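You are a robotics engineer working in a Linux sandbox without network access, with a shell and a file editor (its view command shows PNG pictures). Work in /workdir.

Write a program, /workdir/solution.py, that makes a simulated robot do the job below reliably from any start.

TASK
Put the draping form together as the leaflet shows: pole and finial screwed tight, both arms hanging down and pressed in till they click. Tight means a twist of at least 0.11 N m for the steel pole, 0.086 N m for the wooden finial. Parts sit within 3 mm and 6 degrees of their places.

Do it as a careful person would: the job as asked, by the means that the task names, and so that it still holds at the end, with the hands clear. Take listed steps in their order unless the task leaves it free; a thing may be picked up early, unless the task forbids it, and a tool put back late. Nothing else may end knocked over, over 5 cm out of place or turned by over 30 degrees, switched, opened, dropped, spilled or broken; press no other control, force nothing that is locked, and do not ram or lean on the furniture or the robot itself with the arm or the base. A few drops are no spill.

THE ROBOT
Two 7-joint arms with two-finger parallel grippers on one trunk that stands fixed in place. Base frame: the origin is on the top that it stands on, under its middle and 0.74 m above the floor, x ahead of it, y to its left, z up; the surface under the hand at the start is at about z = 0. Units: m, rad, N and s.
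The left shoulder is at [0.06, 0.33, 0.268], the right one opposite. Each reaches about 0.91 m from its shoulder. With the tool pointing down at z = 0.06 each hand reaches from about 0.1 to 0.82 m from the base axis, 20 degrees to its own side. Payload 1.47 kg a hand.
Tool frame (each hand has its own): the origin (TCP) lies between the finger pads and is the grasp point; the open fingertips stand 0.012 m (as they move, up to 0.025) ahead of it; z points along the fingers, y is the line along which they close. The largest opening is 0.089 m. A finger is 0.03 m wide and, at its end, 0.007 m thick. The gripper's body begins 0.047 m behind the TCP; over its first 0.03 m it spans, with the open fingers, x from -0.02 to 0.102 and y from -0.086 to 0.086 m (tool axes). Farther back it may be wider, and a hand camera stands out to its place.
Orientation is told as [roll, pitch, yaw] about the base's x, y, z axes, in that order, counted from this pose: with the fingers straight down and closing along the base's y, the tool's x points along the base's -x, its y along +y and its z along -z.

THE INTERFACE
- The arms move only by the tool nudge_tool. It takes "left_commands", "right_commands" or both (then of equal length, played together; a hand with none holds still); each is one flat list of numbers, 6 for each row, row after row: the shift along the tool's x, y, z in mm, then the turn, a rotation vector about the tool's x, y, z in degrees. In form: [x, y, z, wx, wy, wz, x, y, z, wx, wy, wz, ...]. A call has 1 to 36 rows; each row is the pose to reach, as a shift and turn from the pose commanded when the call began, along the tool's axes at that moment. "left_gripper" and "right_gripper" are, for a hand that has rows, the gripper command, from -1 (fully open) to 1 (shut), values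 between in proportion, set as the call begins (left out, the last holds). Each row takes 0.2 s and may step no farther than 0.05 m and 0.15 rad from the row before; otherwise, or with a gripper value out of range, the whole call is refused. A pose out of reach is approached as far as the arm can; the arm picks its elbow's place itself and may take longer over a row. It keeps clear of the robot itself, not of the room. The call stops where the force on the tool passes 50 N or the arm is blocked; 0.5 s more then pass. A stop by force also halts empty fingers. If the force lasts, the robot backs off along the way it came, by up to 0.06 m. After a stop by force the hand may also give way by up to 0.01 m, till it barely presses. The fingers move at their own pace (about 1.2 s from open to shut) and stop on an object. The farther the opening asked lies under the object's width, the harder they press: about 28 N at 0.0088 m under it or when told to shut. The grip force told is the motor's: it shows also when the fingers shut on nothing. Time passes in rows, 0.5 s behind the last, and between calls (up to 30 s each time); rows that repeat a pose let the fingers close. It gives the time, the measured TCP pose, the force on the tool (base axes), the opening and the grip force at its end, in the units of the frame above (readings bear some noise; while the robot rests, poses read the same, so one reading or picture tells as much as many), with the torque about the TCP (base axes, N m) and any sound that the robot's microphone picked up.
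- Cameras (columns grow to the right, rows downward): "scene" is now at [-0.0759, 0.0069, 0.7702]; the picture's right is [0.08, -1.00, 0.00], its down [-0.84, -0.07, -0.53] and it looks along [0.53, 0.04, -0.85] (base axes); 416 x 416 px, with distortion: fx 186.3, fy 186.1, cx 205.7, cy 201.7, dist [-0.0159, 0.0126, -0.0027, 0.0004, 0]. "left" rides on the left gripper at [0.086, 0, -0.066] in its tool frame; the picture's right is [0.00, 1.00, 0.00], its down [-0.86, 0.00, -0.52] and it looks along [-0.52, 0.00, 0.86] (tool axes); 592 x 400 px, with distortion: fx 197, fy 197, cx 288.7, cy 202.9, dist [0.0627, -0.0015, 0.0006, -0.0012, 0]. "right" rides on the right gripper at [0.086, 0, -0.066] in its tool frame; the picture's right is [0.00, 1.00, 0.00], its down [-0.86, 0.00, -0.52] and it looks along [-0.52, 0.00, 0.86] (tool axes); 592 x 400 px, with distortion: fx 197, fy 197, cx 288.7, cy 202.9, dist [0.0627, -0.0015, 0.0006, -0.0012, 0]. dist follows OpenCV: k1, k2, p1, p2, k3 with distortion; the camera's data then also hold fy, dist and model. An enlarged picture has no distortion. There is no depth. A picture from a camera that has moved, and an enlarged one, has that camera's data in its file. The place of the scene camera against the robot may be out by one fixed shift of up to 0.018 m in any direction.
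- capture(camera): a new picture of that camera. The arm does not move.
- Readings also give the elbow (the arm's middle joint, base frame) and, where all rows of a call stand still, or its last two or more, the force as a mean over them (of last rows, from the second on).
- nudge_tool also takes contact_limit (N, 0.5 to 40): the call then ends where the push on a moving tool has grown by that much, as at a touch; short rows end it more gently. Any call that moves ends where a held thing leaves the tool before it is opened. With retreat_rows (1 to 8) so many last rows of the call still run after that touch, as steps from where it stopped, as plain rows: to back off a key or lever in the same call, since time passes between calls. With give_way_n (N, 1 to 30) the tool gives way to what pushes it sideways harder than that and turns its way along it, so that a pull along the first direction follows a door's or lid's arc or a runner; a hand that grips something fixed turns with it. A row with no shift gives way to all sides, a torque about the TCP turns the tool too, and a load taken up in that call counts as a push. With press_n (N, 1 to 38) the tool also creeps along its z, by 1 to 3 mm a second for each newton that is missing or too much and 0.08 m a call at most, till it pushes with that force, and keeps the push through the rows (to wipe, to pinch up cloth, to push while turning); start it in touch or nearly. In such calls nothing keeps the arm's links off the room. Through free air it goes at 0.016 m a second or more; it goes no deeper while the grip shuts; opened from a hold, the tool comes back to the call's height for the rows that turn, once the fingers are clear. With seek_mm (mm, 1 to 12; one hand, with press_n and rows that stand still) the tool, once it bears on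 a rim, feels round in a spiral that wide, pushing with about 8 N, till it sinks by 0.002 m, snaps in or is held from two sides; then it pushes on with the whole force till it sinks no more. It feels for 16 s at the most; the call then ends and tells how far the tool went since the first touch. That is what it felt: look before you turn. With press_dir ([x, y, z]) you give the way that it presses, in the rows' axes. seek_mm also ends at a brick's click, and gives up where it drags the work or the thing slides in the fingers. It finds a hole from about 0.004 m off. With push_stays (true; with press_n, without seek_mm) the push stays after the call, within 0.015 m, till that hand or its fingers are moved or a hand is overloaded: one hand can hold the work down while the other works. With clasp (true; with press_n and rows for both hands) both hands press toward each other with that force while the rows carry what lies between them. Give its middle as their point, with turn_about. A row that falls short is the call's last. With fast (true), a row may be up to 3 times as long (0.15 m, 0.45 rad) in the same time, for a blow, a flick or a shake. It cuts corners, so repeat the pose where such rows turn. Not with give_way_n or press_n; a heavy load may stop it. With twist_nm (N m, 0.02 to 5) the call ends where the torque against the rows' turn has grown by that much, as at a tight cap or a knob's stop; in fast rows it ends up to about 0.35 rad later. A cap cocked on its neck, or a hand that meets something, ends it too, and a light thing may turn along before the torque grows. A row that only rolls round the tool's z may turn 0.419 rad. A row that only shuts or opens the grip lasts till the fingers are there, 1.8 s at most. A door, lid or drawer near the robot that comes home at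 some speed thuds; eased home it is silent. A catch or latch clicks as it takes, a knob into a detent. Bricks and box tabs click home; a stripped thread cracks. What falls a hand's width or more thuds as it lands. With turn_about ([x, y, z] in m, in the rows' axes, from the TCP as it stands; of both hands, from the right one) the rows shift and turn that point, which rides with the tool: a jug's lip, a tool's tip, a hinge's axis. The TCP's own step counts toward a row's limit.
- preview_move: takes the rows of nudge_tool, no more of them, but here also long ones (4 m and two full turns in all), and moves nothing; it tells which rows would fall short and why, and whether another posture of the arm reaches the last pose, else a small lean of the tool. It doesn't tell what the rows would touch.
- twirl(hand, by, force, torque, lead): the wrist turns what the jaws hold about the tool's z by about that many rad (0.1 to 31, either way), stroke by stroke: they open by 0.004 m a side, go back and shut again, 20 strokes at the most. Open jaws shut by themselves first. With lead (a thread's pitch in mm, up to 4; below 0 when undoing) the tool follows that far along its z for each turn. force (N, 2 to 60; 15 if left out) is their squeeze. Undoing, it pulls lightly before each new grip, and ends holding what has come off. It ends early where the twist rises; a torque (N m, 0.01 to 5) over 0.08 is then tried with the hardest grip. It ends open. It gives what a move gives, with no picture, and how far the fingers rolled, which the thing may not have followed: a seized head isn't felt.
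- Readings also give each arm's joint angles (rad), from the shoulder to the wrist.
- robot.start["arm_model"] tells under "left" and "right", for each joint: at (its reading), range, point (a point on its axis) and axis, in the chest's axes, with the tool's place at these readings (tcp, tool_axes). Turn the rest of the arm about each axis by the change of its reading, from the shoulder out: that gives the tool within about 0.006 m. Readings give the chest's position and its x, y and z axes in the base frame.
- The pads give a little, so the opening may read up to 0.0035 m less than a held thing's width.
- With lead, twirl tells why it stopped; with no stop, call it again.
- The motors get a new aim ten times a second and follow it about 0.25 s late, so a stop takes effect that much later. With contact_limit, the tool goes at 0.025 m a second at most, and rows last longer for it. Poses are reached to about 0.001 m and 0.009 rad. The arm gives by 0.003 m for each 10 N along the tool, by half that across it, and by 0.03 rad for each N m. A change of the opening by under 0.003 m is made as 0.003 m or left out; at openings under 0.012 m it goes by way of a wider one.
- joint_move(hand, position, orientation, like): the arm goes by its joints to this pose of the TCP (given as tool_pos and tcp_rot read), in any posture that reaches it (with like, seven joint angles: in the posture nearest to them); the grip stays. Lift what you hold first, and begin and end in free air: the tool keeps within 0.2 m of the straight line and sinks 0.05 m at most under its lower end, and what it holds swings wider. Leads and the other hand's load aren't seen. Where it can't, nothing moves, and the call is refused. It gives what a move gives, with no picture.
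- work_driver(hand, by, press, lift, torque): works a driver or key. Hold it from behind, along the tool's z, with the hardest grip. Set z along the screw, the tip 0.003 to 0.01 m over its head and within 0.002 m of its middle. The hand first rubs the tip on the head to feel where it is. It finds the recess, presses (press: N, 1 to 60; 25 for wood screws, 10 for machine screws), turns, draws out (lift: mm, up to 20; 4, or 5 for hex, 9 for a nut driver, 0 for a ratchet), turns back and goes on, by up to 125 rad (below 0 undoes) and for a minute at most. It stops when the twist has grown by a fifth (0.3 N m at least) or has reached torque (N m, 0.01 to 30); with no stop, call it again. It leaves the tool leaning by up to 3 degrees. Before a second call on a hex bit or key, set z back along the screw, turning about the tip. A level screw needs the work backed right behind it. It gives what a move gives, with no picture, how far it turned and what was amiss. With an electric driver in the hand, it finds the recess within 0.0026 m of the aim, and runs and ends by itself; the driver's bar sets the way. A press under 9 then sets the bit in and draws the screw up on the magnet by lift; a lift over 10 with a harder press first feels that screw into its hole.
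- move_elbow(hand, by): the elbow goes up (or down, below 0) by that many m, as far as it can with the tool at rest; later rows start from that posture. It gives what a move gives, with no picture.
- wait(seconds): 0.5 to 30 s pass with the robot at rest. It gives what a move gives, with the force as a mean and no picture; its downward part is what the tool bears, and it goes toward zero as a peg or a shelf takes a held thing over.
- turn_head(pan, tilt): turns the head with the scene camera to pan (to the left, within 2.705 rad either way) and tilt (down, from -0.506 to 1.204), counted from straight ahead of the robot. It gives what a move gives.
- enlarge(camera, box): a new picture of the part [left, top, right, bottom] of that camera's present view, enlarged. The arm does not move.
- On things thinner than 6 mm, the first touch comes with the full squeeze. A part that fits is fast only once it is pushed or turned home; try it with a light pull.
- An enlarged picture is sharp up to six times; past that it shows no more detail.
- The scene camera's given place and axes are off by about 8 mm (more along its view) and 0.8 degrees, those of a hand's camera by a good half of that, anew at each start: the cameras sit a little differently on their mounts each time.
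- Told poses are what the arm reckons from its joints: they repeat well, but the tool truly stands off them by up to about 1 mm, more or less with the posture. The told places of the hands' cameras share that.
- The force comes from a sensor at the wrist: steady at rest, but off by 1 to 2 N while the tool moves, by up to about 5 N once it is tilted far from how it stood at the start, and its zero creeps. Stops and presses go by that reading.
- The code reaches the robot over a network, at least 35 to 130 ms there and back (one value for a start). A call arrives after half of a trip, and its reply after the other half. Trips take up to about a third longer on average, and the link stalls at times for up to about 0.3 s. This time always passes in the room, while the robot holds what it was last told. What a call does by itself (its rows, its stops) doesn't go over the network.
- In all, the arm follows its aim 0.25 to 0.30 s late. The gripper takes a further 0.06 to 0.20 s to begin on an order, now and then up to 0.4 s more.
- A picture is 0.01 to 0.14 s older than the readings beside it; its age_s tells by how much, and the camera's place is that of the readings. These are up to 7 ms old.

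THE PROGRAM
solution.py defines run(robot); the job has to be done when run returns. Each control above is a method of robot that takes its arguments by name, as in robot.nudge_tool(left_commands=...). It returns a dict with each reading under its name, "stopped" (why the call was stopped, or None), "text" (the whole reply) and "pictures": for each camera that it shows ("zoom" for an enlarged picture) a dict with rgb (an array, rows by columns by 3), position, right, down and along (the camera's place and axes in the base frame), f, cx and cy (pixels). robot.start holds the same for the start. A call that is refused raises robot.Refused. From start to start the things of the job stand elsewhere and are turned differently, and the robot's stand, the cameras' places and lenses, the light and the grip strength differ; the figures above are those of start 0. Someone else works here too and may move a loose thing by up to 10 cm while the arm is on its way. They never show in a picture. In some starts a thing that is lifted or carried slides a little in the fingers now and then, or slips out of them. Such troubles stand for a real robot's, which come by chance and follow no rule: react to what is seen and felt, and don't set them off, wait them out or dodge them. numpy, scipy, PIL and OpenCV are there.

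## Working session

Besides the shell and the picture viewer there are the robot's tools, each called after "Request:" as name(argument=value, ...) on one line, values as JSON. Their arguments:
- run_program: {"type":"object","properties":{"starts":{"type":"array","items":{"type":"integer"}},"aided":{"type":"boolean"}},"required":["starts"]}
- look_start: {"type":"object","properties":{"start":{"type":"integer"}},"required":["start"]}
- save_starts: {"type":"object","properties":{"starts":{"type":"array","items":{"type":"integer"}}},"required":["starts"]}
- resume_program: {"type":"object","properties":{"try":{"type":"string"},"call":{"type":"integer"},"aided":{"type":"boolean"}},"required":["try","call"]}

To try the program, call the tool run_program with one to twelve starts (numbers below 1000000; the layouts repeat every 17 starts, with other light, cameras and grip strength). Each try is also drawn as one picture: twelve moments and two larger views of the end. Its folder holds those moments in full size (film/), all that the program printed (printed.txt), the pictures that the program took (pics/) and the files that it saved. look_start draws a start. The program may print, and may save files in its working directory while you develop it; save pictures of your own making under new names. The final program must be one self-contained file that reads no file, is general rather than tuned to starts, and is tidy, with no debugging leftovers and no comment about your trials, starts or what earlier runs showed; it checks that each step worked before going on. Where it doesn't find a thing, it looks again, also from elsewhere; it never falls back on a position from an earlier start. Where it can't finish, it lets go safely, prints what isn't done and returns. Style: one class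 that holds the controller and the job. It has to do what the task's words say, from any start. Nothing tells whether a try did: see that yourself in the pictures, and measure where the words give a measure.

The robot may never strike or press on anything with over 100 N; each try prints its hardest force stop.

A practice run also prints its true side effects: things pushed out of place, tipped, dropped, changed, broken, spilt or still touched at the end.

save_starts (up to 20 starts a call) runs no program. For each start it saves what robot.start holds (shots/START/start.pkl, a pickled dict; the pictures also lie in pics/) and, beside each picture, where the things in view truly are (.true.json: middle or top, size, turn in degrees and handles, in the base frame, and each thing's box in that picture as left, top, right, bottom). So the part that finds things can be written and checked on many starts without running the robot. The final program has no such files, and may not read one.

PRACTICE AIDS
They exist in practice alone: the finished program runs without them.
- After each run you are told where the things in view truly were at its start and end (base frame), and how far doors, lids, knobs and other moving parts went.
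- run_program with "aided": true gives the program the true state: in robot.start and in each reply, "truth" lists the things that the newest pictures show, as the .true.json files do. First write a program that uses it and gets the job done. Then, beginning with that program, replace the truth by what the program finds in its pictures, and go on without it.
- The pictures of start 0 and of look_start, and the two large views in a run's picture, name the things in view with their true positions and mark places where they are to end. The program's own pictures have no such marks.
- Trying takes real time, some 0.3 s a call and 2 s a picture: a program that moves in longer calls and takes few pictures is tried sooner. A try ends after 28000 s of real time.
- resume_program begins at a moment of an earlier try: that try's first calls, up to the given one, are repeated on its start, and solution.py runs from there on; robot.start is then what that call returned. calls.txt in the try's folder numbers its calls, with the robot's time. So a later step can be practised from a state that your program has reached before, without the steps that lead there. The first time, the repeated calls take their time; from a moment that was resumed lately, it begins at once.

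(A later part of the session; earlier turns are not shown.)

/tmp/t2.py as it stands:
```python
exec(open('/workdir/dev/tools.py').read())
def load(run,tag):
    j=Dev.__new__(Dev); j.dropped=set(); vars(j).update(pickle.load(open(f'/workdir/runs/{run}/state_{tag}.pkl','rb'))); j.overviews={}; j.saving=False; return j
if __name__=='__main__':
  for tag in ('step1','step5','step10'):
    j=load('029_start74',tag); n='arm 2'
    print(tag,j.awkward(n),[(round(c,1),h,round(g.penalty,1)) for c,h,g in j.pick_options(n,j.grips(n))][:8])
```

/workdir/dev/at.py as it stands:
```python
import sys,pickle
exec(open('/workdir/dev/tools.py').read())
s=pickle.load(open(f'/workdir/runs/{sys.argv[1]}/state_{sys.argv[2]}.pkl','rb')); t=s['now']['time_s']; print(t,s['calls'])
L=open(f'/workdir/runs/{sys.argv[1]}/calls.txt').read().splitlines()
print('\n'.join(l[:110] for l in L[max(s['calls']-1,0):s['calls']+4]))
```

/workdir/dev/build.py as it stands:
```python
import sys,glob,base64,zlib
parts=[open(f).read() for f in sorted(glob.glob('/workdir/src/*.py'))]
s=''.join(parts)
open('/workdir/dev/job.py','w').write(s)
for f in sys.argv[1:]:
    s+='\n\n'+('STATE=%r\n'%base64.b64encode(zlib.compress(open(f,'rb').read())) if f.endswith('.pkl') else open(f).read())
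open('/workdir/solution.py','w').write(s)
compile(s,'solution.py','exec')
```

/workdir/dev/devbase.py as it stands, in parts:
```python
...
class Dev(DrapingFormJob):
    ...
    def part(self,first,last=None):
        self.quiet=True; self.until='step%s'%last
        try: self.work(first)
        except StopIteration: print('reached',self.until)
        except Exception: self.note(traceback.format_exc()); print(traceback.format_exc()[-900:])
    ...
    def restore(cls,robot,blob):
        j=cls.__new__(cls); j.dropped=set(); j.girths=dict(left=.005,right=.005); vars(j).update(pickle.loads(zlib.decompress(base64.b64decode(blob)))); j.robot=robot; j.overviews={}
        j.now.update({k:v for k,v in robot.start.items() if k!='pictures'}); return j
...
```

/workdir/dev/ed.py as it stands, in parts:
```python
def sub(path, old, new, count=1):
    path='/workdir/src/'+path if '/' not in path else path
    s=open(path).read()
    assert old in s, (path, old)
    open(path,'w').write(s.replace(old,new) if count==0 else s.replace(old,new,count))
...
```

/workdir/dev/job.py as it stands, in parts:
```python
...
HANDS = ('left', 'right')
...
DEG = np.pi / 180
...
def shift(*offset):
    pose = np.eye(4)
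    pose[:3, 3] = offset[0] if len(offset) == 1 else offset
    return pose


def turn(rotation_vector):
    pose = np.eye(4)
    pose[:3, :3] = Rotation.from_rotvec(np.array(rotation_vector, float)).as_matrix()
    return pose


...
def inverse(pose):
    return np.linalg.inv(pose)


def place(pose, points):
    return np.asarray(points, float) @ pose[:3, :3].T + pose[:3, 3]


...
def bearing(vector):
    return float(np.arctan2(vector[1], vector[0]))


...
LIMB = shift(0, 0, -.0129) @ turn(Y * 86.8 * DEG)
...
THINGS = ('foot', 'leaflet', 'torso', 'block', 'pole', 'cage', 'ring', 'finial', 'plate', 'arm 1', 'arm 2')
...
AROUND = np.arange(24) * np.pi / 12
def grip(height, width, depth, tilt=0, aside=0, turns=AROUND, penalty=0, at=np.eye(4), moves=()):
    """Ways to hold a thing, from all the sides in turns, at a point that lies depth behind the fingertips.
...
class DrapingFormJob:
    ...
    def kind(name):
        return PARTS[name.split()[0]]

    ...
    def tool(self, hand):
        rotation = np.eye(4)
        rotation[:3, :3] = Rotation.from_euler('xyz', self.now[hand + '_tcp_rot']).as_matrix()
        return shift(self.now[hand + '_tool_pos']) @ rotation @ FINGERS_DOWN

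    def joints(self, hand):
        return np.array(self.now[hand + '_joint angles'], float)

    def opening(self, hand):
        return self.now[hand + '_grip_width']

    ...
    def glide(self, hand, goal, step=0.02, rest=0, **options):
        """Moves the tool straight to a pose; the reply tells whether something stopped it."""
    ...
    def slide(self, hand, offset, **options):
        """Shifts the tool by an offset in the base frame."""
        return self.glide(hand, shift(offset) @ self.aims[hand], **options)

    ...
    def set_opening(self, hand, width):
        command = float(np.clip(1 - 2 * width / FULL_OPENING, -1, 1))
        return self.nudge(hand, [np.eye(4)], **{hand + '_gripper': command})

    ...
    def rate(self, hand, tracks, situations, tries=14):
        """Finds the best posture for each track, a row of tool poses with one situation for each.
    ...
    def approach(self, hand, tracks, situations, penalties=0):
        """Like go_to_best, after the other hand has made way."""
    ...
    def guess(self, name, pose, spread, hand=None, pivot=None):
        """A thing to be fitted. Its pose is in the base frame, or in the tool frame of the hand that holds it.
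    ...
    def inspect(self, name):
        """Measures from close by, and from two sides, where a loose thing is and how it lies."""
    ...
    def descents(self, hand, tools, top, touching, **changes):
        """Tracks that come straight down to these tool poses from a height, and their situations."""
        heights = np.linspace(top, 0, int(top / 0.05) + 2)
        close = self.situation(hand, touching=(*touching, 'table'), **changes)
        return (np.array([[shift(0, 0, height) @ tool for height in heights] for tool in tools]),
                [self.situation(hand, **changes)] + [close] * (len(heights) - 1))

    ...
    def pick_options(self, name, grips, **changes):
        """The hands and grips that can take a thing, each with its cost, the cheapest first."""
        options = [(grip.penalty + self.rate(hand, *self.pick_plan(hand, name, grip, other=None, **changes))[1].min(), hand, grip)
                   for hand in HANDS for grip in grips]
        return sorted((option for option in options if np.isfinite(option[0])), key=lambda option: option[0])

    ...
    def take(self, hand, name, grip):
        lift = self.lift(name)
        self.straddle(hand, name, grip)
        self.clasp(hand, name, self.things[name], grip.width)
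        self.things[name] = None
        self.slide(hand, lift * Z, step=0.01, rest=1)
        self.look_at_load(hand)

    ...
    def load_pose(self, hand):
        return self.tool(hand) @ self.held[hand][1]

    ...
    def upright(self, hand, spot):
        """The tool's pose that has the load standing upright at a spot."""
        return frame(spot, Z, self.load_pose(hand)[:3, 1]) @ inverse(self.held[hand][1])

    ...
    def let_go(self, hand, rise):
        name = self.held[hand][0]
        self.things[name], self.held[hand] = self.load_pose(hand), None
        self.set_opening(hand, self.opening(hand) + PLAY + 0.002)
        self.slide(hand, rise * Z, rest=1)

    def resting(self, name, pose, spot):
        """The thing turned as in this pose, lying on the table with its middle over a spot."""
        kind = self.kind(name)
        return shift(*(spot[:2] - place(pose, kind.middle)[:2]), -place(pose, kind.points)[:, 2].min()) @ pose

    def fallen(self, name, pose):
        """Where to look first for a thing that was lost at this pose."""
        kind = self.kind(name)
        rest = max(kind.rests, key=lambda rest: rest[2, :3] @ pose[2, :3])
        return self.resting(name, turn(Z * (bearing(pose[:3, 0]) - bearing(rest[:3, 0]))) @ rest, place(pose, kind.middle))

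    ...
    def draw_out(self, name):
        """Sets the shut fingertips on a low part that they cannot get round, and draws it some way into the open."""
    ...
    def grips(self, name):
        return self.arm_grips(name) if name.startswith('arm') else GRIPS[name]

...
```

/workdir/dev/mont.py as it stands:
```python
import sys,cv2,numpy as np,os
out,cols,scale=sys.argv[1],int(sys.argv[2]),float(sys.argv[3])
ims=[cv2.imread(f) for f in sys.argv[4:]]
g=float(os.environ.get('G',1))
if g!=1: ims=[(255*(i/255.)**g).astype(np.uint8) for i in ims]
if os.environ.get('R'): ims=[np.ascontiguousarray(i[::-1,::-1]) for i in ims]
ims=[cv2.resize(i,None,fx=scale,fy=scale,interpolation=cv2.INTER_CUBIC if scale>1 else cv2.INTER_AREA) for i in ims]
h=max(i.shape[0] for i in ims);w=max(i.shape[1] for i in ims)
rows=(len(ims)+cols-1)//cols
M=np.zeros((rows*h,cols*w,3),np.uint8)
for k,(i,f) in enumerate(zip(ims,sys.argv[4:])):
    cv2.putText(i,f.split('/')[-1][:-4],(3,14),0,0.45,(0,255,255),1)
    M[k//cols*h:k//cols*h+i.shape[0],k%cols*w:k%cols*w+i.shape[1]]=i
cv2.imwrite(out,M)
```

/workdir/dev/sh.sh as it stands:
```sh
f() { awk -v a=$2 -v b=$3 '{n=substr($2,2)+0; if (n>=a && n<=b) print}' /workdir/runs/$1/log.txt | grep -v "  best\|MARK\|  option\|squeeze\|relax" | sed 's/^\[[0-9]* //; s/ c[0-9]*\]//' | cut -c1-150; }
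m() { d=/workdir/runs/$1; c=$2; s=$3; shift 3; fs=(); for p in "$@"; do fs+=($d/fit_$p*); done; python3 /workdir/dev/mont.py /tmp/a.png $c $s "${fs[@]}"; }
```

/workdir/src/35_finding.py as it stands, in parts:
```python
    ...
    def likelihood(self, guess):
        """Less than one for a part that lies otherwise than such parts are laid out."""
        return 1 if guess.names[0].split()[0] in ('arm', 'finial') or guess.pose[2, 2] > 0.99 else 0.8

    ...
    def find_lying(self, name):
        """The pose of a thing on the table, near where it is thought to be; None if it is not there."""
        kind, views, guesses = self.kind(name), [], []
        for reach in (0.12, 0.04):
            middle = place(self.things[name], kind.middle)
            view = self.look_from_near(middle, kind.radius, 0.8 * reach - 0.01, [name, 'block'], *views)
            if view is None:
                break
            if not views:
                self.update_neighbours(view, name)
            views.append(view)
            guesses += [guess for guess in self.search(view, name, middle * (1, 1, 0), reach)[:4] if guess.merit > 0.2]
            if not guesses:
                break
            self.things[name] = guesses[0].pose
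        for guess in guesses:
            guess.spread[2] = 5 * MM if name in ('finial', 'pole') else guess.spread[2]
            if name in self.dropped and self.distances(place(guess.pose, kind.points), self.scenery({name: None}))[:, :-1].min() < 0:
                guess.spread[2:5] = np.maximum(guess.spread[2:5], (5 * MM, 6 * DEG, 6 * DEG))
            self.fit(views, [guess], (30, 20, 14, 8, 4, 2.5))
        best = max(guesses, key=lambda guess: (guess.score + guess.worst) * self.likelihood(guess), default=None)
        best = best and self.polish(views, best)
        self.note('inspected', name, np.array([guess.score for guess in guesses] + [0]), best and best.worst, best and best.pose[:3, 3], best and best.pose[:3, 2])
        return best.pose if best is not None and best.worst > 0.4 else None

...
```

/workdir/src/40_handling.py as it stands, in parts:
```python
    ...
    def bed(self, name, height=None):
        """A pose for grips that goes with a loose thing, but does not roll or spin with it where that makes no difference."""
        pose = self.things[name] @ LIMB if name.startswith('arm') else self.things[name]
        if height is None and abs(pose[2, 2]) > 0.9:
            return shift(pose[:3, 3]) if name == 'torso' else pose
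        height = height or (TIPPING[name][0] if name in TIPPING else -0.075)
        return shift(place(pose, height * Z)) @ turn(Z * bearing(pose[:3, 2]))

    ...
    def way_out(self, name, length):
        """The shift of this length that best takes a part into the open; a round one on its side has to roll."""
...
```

View /tmp/a.png

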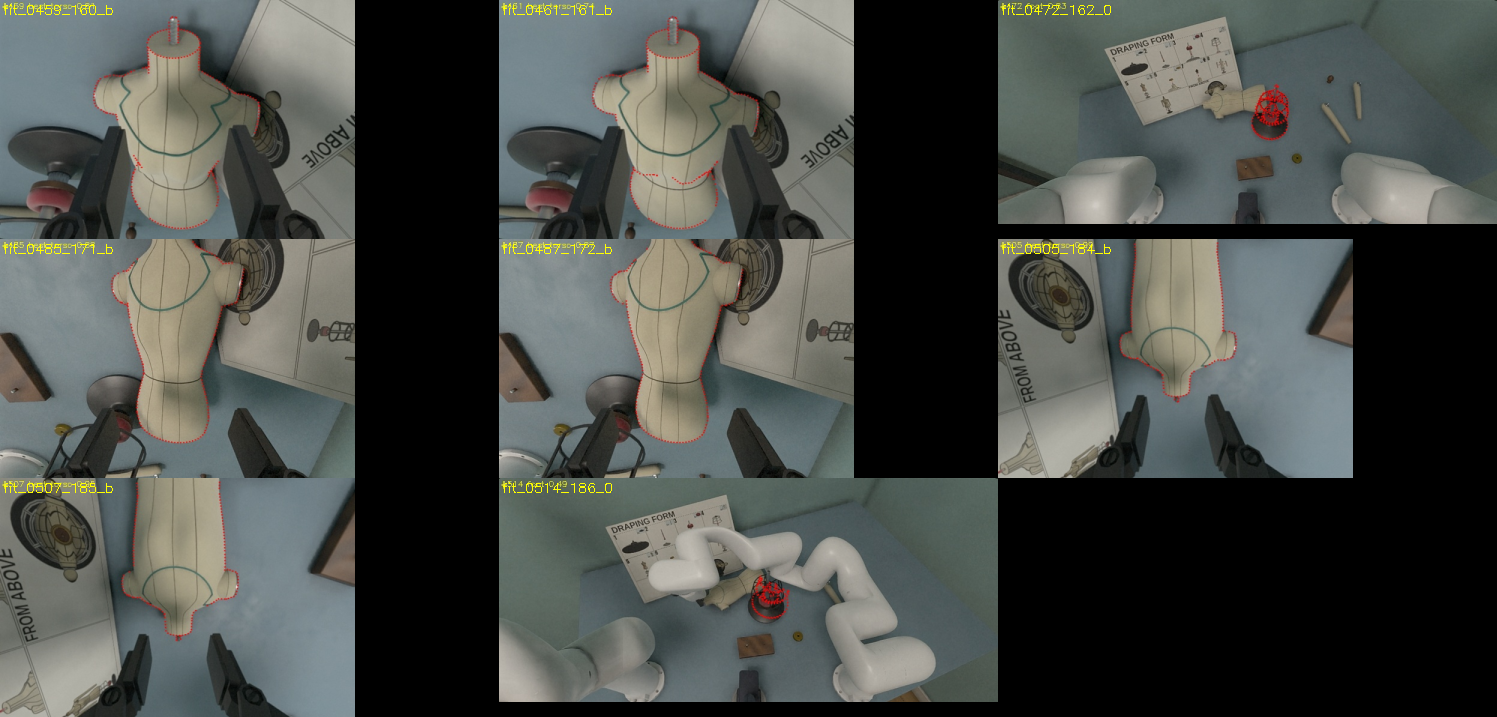

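```bash
cd /workdir; source dev/sh.sh; ls runs/048_start99 | grep "fit_039" | tr '\n' ' '; m 048_start99 3 0.7 0393 0397 0399_*_b; sed -n 170,227p src/30_vision.py
```

```text
fit_0393_131_0.jpg fit_0397_132_s.jpg fit_0399_133_0.jpg fit_0399_134_0.jpg fit_0399_135_b.jpg 
    def fit(self, views, guesses, reaches=(14, 8, 4, 2.5), camera=None):
        """Moves the guesses, and the named camera on its mount, until their outlines lie on the pictures' edges.

        Each guess gets its new pose and, as its score, the share of its outline that has an edge under it;
        worst is that share in the picture that agrees least."""
        spread = np.concatenate([guess.spread for guess in guesses]
                                + [np.repeat((5 * MM, 0.6 * DEG), 3) * (camera is not None)])
        free = np.flatnonzero(spread > 0)
        state = np.zeros(len(free))
        screens = [self.screens(view, [name for guess in guesses for name in guess.names]) for view in views]

        def unpack(state):
            full = np.zeros(len(spread))
            full[free] = state * spread[free]
            moves = [shift(move[:3]) @ turn(move[3:]) for move in full.reshape(-1, 6)]
            poses = [guess.pivot @ move @ inverse(guess.pivot) @ guess.pose for guess, move in zip(guesses, moves)]
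            inward = [inverse(self.eye(view) @ moves[-1] if view.camera == camera else self.eye(view)) for view in views]
            return poses, moves[-1], [[eye @ (view.tools[guess.hand] @ pose if guess.hand else pose)
                                       for guess, pose in zip(guesses, poses)] for view, eye in zip(views, inward)]

        def misses(state):
            seen = unpack(state)[2]
            return np.concatenate([(self.pixels(views[v].lens, place(seen[v][g], points)) * normals).sum(axis=1) - goal
                                   for v, g, points, normals, goal in marks])

        for reach in reaches:
            marks, weights = [], []
            for v, (view, poses) in enumerate(zip(views, unpack(state)[2])):
                bodies = [place(pose, guess.skin.triangles) for guess, pose in zip(guesses, poses)]
                for g, guess in enumerate(guesses):
                    edge, share, normals = self.outline(view, guess.skin, poses[g], bodies[:g] + bodies[g + 1:] + screens[v])
                    if len(edge):
                        ends = guess.skin.edges[edge]
                        points = ends[:, 0] + share[:, None] * (ends[:, 1] - ends[:, 0])
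                        spots = self.pixels(view.lens, place(poses[g], points))
                        offset, weight = self.find_edges(view, spots, normals, reach)
                        marks.append((v, g, points, normals, (spots * normals).sum(axis=1) + offset))
                        weights.append(weight)
            if not marks:
                return
            weights = np.concatenate(weights)
            for _ in range(4):
                miss = misses(state)
                jacobian = np.array([misses(state + 1e-3 * step) - miss for step in np.eye(len(free))]).T / 1e-3
                trust = 0.2 * weights / (1 + (miss / (0.3 * reach)) ** 2) ** 2
                state -= np.linalg.solve(jacobian.T @ (trust[:, None] * jacobian) + np.eye(len(free)),
                                         jacobian.T @ (trust * miss) + state)
        hits = np.split(weights * (np.abs(misses(state)) < 1.5), np.cumsum([len(mark[2]) for mark in marks])[:-1])
        poses, mount, _ = unpack(state)
        for g, guess in enumerate(guesses):
            own = [part for part, mark in zip(hits, marks) if mark[1] == g]
            guess.pose, guess.count = poses[g], sum(map(len, own))
            guess.score = sum(map(np.sum, own)) / max(guess.count, 1)
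            guess.worst = min([part.mean() for part in own if len(part) > 20], default=guess.score)
        if camera is not None:
            self.mounts[camera] = self.mounts[camera] @ mount
```

View /tmp/a.png

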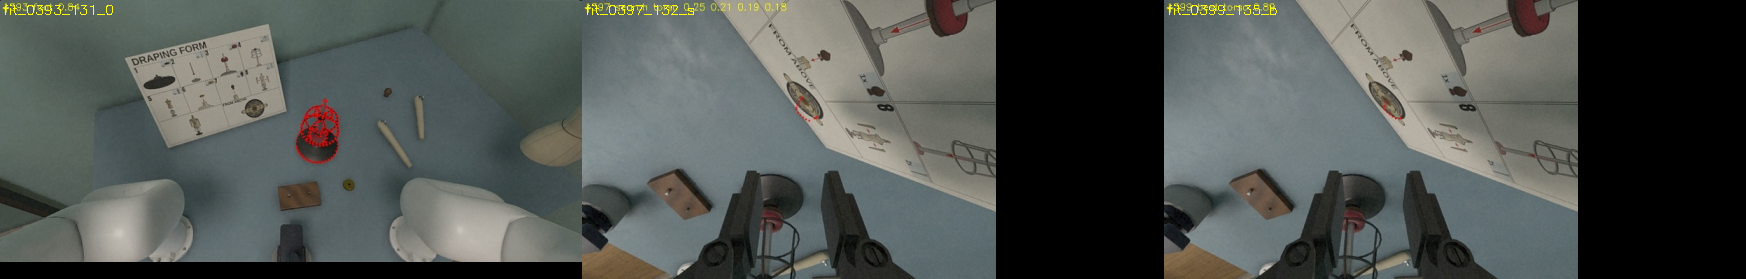

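```bash
cd /workdir; python3 - <<'E'
exec(open('/workdir/dev/ed.py').read())
sub('35_finding.py',"""        best = max(guesses, key=lambda guess: (guess.score + guess.worst) * self.likelihood(guess), default=None)
""","""        best = max((guess for guess in guesses if guess.count > 30), default=None,
                   key=lambda guess: (guess.score + guess.worst) * self.likelihood(guess))
""")
E
cat > dev/x3.py <<'E'
def run(robot):
    j=Dev.restore(robot,STATE); j.cap=3; j.quiet=True; j.berths={h:(j.tool(h),j.joints(h)) for h in HANDS}; j.aims={h:j.tool(h) for h in HANDS}
    print('opening',j.opening('right'),j.tool('right')[:3,3])
    try:
        base=shift(.53,-.12,.03); j.glide('right',j.upright('right',base[:3,3]+.04*Z))
        j.glide('right',base@turn(-X*32*DEG+Y*-12*DEG)@inverse(base)@j.upright('right',base[:3,3]),rest=1)
        j.set_opening('right',.089); j.set_opening('right',0)
    except Setback as s: print(s)
    if j.held['right']: j.things['torso']=j.fallen('torso',j.load_pose('right')); j.held['right']=None; j.dropped.add('torso')
    j.slide('right',.1*Z); j.part(7,7)
E
python3 dev/build.py dev/devbase.py runs/045_start99/state_torso_taken.pkl dev/x3.py
```

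```text
(no output)
```

Request:
resume_program(try="045_start99", call=389)

```text
start 99: the program ran to its end; ended at 897 s after 129 calls; force stops 0; side effects: none; picture: runs/049_start99/film.png
truly, at the start (base frame, m): cast iron foot middle [0.355, -0.089, 0.022], turned 45.0 degrees; ring pincushion middle [0.33, 0.06, 0.012], turned -41.0 degrees; skirt cage middle [0.245, 0.161, 0.039], turned -49.0 degrees; linen torso middle [0.562, -0.181, 0.131], turned -49.0 degrees; neck plate middle [0.214, -0.176, 0.005], turned 151.0 degrees; steel pole middle [0.173, 0.006, 0.119], turned -82.0 degrees; wooden finial middle [0.171, 0.071, 0.015], turned 5.0 degrees; padded arm middle [0.464, -0.459, 0.016], turned 80.0 degrees; padded arm middle [0.358, -0.345, 0.016], turned 113.0 degrees; draping form leaflet middle [0.505, 0.246, 0.133], turned -69.0 degrees; peg block middle [0.177, -0.024, 0.015], turned -82.0 degrees
truly, at the end (base frame, m): cast iron foot middle [0.356, -0.086, 0.022], turned 47.0 degrees; ring pincushion middle [0.357, -0.086, 0.058], turned -3.0 degrees; skirt cage middle [0.356, -0.086, 0.131], turned 75.0 degrees; linen torso middle [0.355, -0.088, 0.302], turned 0.0 degrees; neck plate middle [0.214, -0.176, 0.005], turned 151.0 degrees; steel pole middle [0.356, -0.086, 0.133], turned -69.0 degrees; wooden finial middle [0.57, -0.361, 0.021], turned -51.0 degrees; padded arm middle [0.464, -0.459, 0.016], turned 80.0 degrees; padded arm middle [0.358, -0.345, 0.016], turned 113.0 degrees
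opening 0.0 [ 0.4411 -0.1224  0.5187]
the torso slipped out of the fingers
the torso: the torso was not found
reached step7
```

```bash
cd /workdir; source dev/sh.sh; f 049_start99 388 560 | head -60
```

```text
#394 refresh 0.8464 261 [1.80 -0.25 0.02] []
#402 inspected torso [0.1249 0.214 0.1732 0.2919 0.3907 0.3849 0] 0.3899 [0.4088 0.1216 0.0265] [0.4731 -0.878 0.0725]
#409 caught torso 0.1986 257 0.0143 [0.3541 -0.0867 0.1727] [0.0117 0.0085 0.9999]
#409 caught torso 0.3381 257 0.01475 [0.4278 -0.1695 0.237] [-0.5749 0.6427 0.5064]
#409 SETBACK the torso the torso was not found
#414 refresh 0.8421 261 [1.78 -0.15 0.02] ['torso']
#423   located scene torso 0.4689 [0.5008 -0.048 0.0433]
#426   located left torso 0.4917 [0.5055 -0.0445 0.0384]
#430   located left torso 0.06279 [0.4331 0.1664 -0]
#433   located left torso 0.5366 [0.5063 -0.0455 0.0404]
#438   located right torso 0.5034 [0.503 -0.0551 0.0503]
#441   located right torso 0.5226 [0.5054 -0.0468 0.0466]
#450 inspected torso [0.9312 0.5884 0.425 0.4042 0.9287 0.9315 0.4076 0.3564 0] 0.9398 [0.5045 -0.0459 0.0423] [-0.5073 0.8603 -0.0502]
#450 tilt torso 92.87
#457 close look torso 0.8502 0.8502 211 [-0.2723 -0.7947 -0.0362]
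#459 close look torso 0.7337 0.6299 386 [0.1016 -0.0561 -0.0079]
#464 closed torso 0.038 28 [0.80 1.40 0.10]
#465 raising [0.50 0.70 -1.80] 0.038
#466 raising [0.30 -0.30 -1.90] 0.038
#467 raising [0.10 0.20 -2.60] 0.038
#468 raising [0.30 0.50 -1.50] 0.038
#469 raising [0.60 -0.10 -2.30] 0.038
#470 raising [0.90 -0.30 -2.70] 0.038
#471 raising [1.30 -0.60 -2.70] 0.038
#472 raising [1.80 -1.40 5.30] 0.038
#473 raising [2.10 -0.50 -2.90] 0.038
#477 load torso 0.8925 93 [-5.73 1.08 -38.35] [-0.01 -9.26 0.10]
#479 set down torso 0.1094 [2.00 -1.70 -1.00] [-0.0022 -0.0032 1]
#482 close look torso 0.6447 0.6447 76 [-5.35 -1.79 -0.00]
#482 tilt torso 0.2241
#487 close look torso 0.7022 0.7022 304 [-1.09 1.73 -0.02]
#489 close look torso 0.7616 0.7116 599 [0.0092 -0.1333 0.0049]
#492 closed torso 0.0347 27.5 [0.4 0.4 -0.1]
#494 load torso 0.7213 240 [0.40 -0.07 1.12] [0.1946 0.4218 0.0858]
#499 load torso 0.7967 237 [-0.8077 -0.0375 0.7327] [-0.0105 -0.028 0.0888]
#502 line up torso 0.5422 792 [-0.2827 -0.2546 -0.5275] 0.7365 591 [0.1389 -0.5307 0.0599]
#507 line up torso 0.5428 778 [0.0419 0.2914 0.2014] 0.7225 552 [-0.0161 0.2453 -0.0018]
#511 lowered torso False 48.8 [0 0.2 0] [0 0] [0.1453 -0.1701]
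#512 lowered torso False 29.6 [0 0.1 -0.1] [0 0] [-0.4547 0.1299]
#513 lowered torso False 8.904 [-0.2 -0.1 0.1] [0 0] [-0.3547 -0.4701]
#514 lowered torso True -0.09628 [0.10 0.10 4.60] [0 0] [0.1453 -0.1701]
```

```bash
cd /workdir; python3 dev/at.py 045_start99 step0 | head -3; cat > dev/x4.py <<'E'
def run(robot):
    j=Dev.restore(robot,STATE); j.cap=3; j.quiet=True; j.berths={h:(j.tool(h),j.joints(h)) for h in HANDS}; j.stage=99
    def shed(name,along):
        j.inspect(name)
        _,hand,g=j.pick_options(name,j.grips(name))[0]; j.take(hand,name,g)
        L=j.things['leaflet']; spot=place(L,(along,-.0965-.012,0)); hold=j.held[hand][1]
        base=j.load_pose(hand); ax=(base@LIMB)[:3,2] if name[:3]=='arm' else j.tool(hand)[:3,1]
        poses=[shift(0,0,.035)@j.resting(name,turn(Z*(bearing(L[:3,0])-bearing(ax)+a))@base,spot) for a in (0,np.pi)]
        tools=[p@inverse(hold) for p in poses]
        tr,si=j.descents(hand,tools,.06,['leaflet']); 
        tr=np.array([[shift(-.04*L[:3,1])@t for t in track] for track in tr])
        i=j.approach(hand,tr,si); j.glide(hand,tr[i][-1])
        if name[:3]=='arm': j.glide(hand,shift(0,0,.02)@tools[i]@shift(0,0,0)); j.slide(hand,.02*L[:3,1],contact_limit=3)
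        else: j.glide(hand,shift(0,0,-.03)@shift(-.02*L[:3,1])@tools[i]); j.slide(hand,.02*L[:3,1],contact_limit=3)
        j.let_go(hand,.08); j.dropped.add(name); j.things[name]=j.fallen(name,j.things[name])
        j.inspect(name)
        for k in range(4):
            n=len(j.pick_options(name,j.grips(name)))
            print(name,place(inverse(j.things['leaflet']),place(j.things[name],j.kind(name).middle)).round(3),n)
            if n and k: break
            print('drawn',j.draw_out(name))
    for name,along in (('arm 2',0),('plate',.16)):
        try: shed(name,along)
        except Exception: print(traceback.format_exc()[-500:]); break
E
python3 dev/build.py dev/devbase.py runs/045_start99/state_step0.pkl dev/x4.py
```

```text
102.7 78
78 102.8 s enlarge
79 113.3 s joint_move
```

Request:
resume_program(try="045_start99", call=78)

```text
start 99: the program ran to its end; ended at 242 s after 79 calls; force stops 0; side effects: none; picture: runs/050_start99/film.png
truly, at the start (base frame, m): cast iron foot middle [0.355, -0.089, 0.022], turned 45.0 degrees; ring pincushion middle [0.33, 0.06, 0.012], turned -41.0 degrees; skirt cage middle [0.245, 0.161, 0.039], turned -49.0 degrees; linen torso middle [0.562, -0.181, 0.131], turned -49.0 degrees; neck plate middle [0.214, -0.176, 0.005], turned 151.0 degrees; steel pole middle [0.173, 0.006, 0.119], turned -82.0 degrees; wooden finial middle [0.171, 0.071, 0.015], turned 5.0 degrees; padded arm middle [0.464, -0.459, 0.016], turned 80.0 degrees; padded arm middle [0.358, -0.345, 0.016], turned 113.0 degrees; draping form leaflet middle [0.505, 0.246, 0.133], turned -69.0 degrees; peg block middle [0.177, -0.024, 0.015], turned -82.0 degrees
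truly, at the end (base frame, m): cast iron foot middle [0.355, -0.089, 0.022], turned 45.0 degrees; ring pincushion middle [0.33, 0.06, 0.012], turned -41.0 degrees; skirt cage middle [0.245, 0.161, 0.039], turned -49.0 degrees; linen torso middle [0.562, -0.181, 0.131], turned -49.0 degrees; neck plate middle [0.216, -0.174, 0.005], turned 150.0 degrees; steel pole middle [0.173, 0.006, 0.119], turned -82.0 degrees; wooden finial middle [0.171, 0.071, 0.015], turned 5.0 degrees; padded arm middle [0.464, -0.459, 0.016], turned 80.0 degrees; padded arm middle [0.335, 0.192, 0.016], turned 4.0 degrees; peg block middle [0.177, -0.024, 0.015], turned -82.0 degrees
arm 2 [-0.01  -0.16   0.017] 24
drawn True
arm 2 [-0.014 -0.185  0.018] 12
^^^^^^^^^^^^^^^^^^^
  File "solution.py", line 417, in glide
    reply = self.nudge(hand, rows[:36], **options)
  File "solution.py", line 396, in nudge
    reply = self.call('nudge_tool', **{hand + '_commands': np.ravel(numbers).tolist()}, **options)
  File "solution.py", line 2671, in call
    r=super().call(control,**a); self.calls+=1
  File "solution.py", line 376, in call
    raise Setback(f'the {load[0]} slipped out of the fingers')
<run_path>.Setback: the plate slipped out of the fingers
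```

```bash
cd /workdir; source dev/sh.sh; f 050_start99 78 560 | head -60
```

```text
#86 inspected arm 2 [0.6747 0.5081 0.382 0.3837 0.6165 0.6654 0.4998 0.4447 0] 0.7476 [0.4315 -0.3171 0.025] [0.2121 -0.4511 0.8669]
#90 close look arm 2 0.8962 0.8962 187 [0.7093 -0.5894 -0.2813]
#92 close look arm 2 0.8579 0.8377 395 [-0.1623 0.0536 0.019]
#95 closed arm 2 0.0231 27.9 [-1.70 -0.40 4.50]
#97 load arm 2 0.8449 221 [-0.0533 -0.1759 0.6553] [-0.9545 -0.4679 0.5689]
#117 inspected arm 2 [0.7702 0.7947 0.4783 0.5009 0.8057 0.7733 0.4633 0.4673 0] 0.7081 [0.3712 0.1224 0.0254] [0.5356 0.0359 0.8437]
#124 touch 0.02056 [0.3562 0.1964 0.0114] [-0.2 -0.5 0.9]
#125 drawn 0.02056 [2.70 -0.20 5.00]
#134 inspected arm 2 [0.955 0.8863 0.4794 0.4458 0.9509 0.8804 0.5091 0.4352 0] 0.9358 [0.3452 0.1169 0.0255] [0.4961 0.0201 0.868]
#143 inspected plate [0.7745 0.2961 0.7668 0.3331 0] 0.7221 [0.2149 -0.1749 -0.0002] [0.00 0.00 1.00]
#151 close look plate 0.713 0.713 324 [-0.233 0.0746 0.017]
#153 close look plate 0.6799 0.6397 621 [0.0658 -0.0384 -0.0247]
#156 closed plate 0.0337 27.9 [-0.2 -0.4 0.7]
```

```bash
cd /workdir; cat > /tmp/q1.py <<'E'
exec(open('/tmp/t2.py').read().split("if __name__")[0])
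j=load('045_start98','setback_11_3'); j.quiet=True
name='arm 2'
for k in range(3):
    way=j.way_out(name,.028); middle=j.bed(name)[:3,3]
    tools = grip(0.008, 0, 0, turns=bearing(way) + AROUND[::12], at=shift(middle)).tools
    print(way,len(j.pick_options(name,j.grips(name))),[j.rate(h,*j.descents(h,tools,.08,THINGS[::-1],opening=0,other=None))[1] for h in HANDS])
    j.things[name]=shift(.8*way)@j.things[name]
E
python3 /tmp/q1.py; sed -n '/def draw_out/,/return False/p' src/40_handling.py
```

```text
[-0.0253  0.012   0.    ] 0 [array([   inf, 2.6614]), array([   inf, 1.5744])]
[-0.0253  0.012   0.    ] 0 [array([   inf, 4.0345]), array([   inf, 0.8495])]
[-0.0253  0.012   0.    ] 24 [array([2.1676, 5.0267]), array([2.6281, 0.8432])]
    def draw_out(self, name):
        """Sets the shut fingertips on a low part that they cannot get round, and draws it some way into the open."""
        points, way = place(self.things[name], self.kind(name).points), self.way_out(name, 0.028)
        middle = self.bed(name)[:3, 3] if name.startswith('arm') else place(self.things[name], self.kind(name).middle)
        tools = grip(0.008, 0, 0, turns=bearing(way) + AROUND[::12], at=shift(middle)).tools
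        for hand in sorted(HANDS, key=lambda hand: np.linalg.norm(self.arms[hand].points[0] - middle)):
            if points[:, 2].max() < 0.045 and self.held[hand] is None:
                self.set_opening(hand, 0)
                index = self.approach(hand, *self.descents(hand, tools, 0.08, THINGS[::-1]))
                if index is not None:
                    self.glide(hand, shift(0, 0, 0.03) @ tools[index], rest=1)
                    self.slide(hand, -0.039 * Z, step=0.003, contact_limit=3)
                    self.note('touch', self.tool(hand)[2, 3] - fingertip_reach(0), middle, self.force(hand))
                    self.slide(hand, way, step=0.002, press_n=5)
                    self.note('drawn', self.tool(hand)[2, 3] - fingertip_reach(0), self.force(hand))
                    self.slide(hand, 0.075 * Z, rest=1)
                    self.things[name] = shift(0.6 * way) @ self.things[name]
                    self.inspect(name)
                    return True
        return False
```

```bash
cd /workdir; python3 - <<'E'
exec(open('/workdir/dev/ed.py').read())
sub('40_handling.py',"THINGS[::-1]","[name, *THINGS]")
E
source dev/sh.sh; grep -n "SETBACK\|STRAYED\|REFUSED" runs/045_start103/log.txt | cut -c1-170 | head -20; grep -n "SETBACK\|STRAYED\|REFUSED" runs/045_start100/log.txt | cut -c1-190 | head -20; awk '{n=substr($2,2)+0; if (n>=78 && n<=175) print}' runs/045_start103/log.txt | cut -c1-140 | head -60
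```

```text
114:[247 #171 c42] SETBACK screwing the pole on the pole is out of reach
123:[261 #183 c46] SETBACK screwing the pole on the pole is out of reach
141:[309 #218 c53] SETBACK screwing the pole on the pole was out of reach
343:[1290 #651 c122] STRAYED None [-0.21 1.17 2.37 2.09 0.30 2.26 -0.17] [-0.47 0.94 2.40 2.07 0.32 2.36 -0.48]
474:[1780 #948 c226] SETBACK setting the torso straight the torso still leans
78:[183 #127 c32] SETBACK making room no place was found for the finial
173:[569 #318 c62] SETBACK the cage the cage is not where it was
204:[640 #370 c74] SETBACK making room the finial was not found
357:[1308 #674 c137] STRAYED None [-0.35 -0.02 0.17 2.46 0.00 0.70 0.06] [0.03 -0.01 -0.22 2.45 0.00 0.71 0.07]
358:[1310 #676 c137] STRAYED None [-0.35 -0.02 0.17 2.46 0.00 0.70 0.06] [0.03 -0.01 -0.21 2.45 -0.01 0.70 0.07]
359:[1311 #677 c137] STRAYED None [-0.35 -0.02 0.17 2.46 0.00 0.70 0.06] [0.03 -0.01 -0.21 2.45 -0.01 0.70 0.07]
360:[1312 #678 c137] STRAYED None [-0.35 -0.02 0.17 2.46 0.00 0.70 0.06] [0.03 -0.01 -0.21 2.45 -0.01 0.70 0.07]
361:[1314 #679 c137] STRAYED None [-0.35 -0.02 0.17 2.46 0.00 0.70 0.06] [0.03 -0.01 -0.21 2.45 -0.01 0.70 0.07]
379:[1373 #712 c148] STRAYED None [-0.07 0.99 0.86 1.66 -1.33 -1.09 0.99] [2.56 -1.10 -1.59 1.97 1.68 0.61 -2.16]
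380:[1382 #715 c150] STRAYED None [-0.15 0.97 0.96 1.62 -1.14 -0.96 1.08] [0.12 0.78 0.52 1.57 -0.96 -1.17 1.28]
427:[1562 #820 c197] SETBACK the second arm the arm 2 is out of reach
446:[1613 #854 c210] REFUSED False [-0.14 0.04 -0.39 1.20 0.88 2.43 -1.22] [-0.49 -0.17 -0.40 2.47 1.31 2.36 -1.77]
447:[1617 #855 c210] REFUSED False [-0.22 -0.02 -0.46 1.46 0.98 2.41 -1.35] [-0.49 -0.17 -0.40 2.47 1.31 2.36 -1.77]
448:[1617 #855 c210] REFUSED True [-0.22 -0.02 -0.46 1.46 0.98 2.41 -1.35] [-0.49 -0.17 -0.40 2.47 1.31 2.36 -1.77]
[112 #84 c21] refresh 0.9837 63 [-0.0696 0.3374 0.0036] []
[112 #84 c22]   best left 420 218 3.21 [0.51 -0.68 0.75 2.57 0.26 1.33 2.31]
[119 #88 c23]   best left 418 213 4.963 [0.72 -0.20 0.72 2.38 0.04 1.14 -0.44]
[128 #93 c25] inspected finial [0.4219 0.8218 0.3041 0.3008 0.8219 0.4131 0.394 0.3607 0] 0.8075 [0.1339 0.0672 0.0299] [0.4057 0.6048 -0.68
[128 #93 c25] tilt finial 133.3
[128 #93 c27]   option finial right 2.122
[128 #93 c27]   option finial right 2.327
[128 #93 c27]   option finial right 2.194
[133 #94 c27]   best left 48 46 1.02 [0.14 -0.71 -0.53 1.68 -0.39 2.07 -0.47]
[138 #97 c28]   best right 1 1 1.147 [1.33 0.41 -0.06 1.85 0.17 1.39 0.22]
[148 #102 c28] close look finial 0.8862 0.8862 167 [0.63 -0.95 -1.24]
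[149 #104 c28] close look finial 0.9229 0.8982 328 [0.236 0.7427 0.8416]
[154 #107 c28] closed finial 0.0265 27.9 [0 0.1 0.2]
[157 #109 c28] load finial 0.9896 116 [0.0385 -0.6485 -0.2027] [-0.1647 0.5733 0.4393]
[157 #109 c29]   best right 144 42 5.916 [1.26 0.68 -0.15 1.64 0.12 0.44 0.00]
[161 #112 c29] load finial 0.9478 115 [-0.851 -0.0427 0.5738] [0.0169 -0.164 -0.0689]
[164 #113 c29] set down finial -0.2182 [0 -0.2 0] [0.4933 0.853 0.1702]
[166 #116 c29] close look finial 0.922 0.922 157 [-0.0106 0.5197 0.0068]
[166 #116 c29] tilt finial 79.89
[166 #116 c30]   option finial left inf
[166 #116 c30]   option finial right inf
[166 #116 c30]   option finial left inf
[166 #116 c30]   option finial left inf
[166 #116 c30]   option finial left inf
[166 #116 c30]   option finial left inf
[166 #116 c30]   option finial right inf
[166 #116 c30]   option finial left inf
[166 #116 c30]   option finial left inf
[166 #116 c30]   option finial left inf
[166 #116 c30]   option finial left inf
[166 #116 c30]   option finial right inf
[166 #116 c30]   option finial left inf
[166 #116 c30]   option finial left inf
[166 #116 c30]   option finial left inf
[166 #116 c30]   option finial left inf
[166 #116 c30]   option finial left inf
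[166 #116 c30]   option finial right inf
[166 #116 c31]   option finial right 1.167
[169 #117 c31]   best right 1 1 0.2108 [1.22 0.72 -0.12 1.46 0.08 0.71 0.04]
[172 #120 c31] close look finial 0.9344 0.9344 153 [-0.1304 0.0336 -0.0252]
[173 #122 c31] close look finial 0.7947 0.7133 295 [0.0872 0.1089 0.2857]
[178 #125 c31] closed finial 0.0259 27.4 [0 0.1 0.7]
[180 #127 c32] load finial 0.9658 117 [-0.0507 -0.4003 -0.2128] [0.07 -0.31 -1.20]
[180 #127 c32]   best right 144 56 6.013 [0.92 0.47 -0.11 1.86 0.44 0.79 -1.55]
[186 #131 c33] load finial 0.9583 120 [-0.2122 0.2431 0.3147] [-0.0075 -0.3209 -0.0048]
[189 #132 c33] set down finial -0.2932 [0.4 0 0.4] [-0.4907 0.8552 0.1668]
[192 #135 c33] close look finial 0.9664 0.9664 149 [0.1038 0.3126 -0.2902]
[192 #135 c33] tilt finial 80.72
[192 #135 c34]   option finial right 2.796
[192 #135 c34]   option finial right 2.626
[192 #135 c35]   option finial right 1.74
[195 #136 c35]   best right 1 1 1.357 [1.14 0.84 -0.01 1.24 -0.55 1.53 -0.80]
[199 #140 c35] close look finial 0.8581 0.8581 150 [-0.2602 0.6474 -0.086]
[201 #142 c35] close look finial 0.7825 0.6549 272 [0.0505 -0.0677 -0.0216]
[206 #145 c35] closed finial 0.0265 28.6 [0.6 0.5 0.4]
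[208 #147 c35] load finial 0.9314 102 [0.23 -2.13 -0.03] [3.91 0.06 3.40]
[208 #147 c36]   best right 72 23 0.6694 [1.01 0.32 -0.38 2.14 -0.43 1.24 2.40]
[217 #152 c36] load finial 0.9574 94 [-3.09 5.39 0.93] [-8.95 -0.32 -7.74]
[221 #154 c36] set down finial -0.715 [0.30 0.30 1.60] [0.0037 -0.0015 1]
[224 #157 c36] close look finial 0.8151 0.8151 119 [2.29 0.08 0.06]
```

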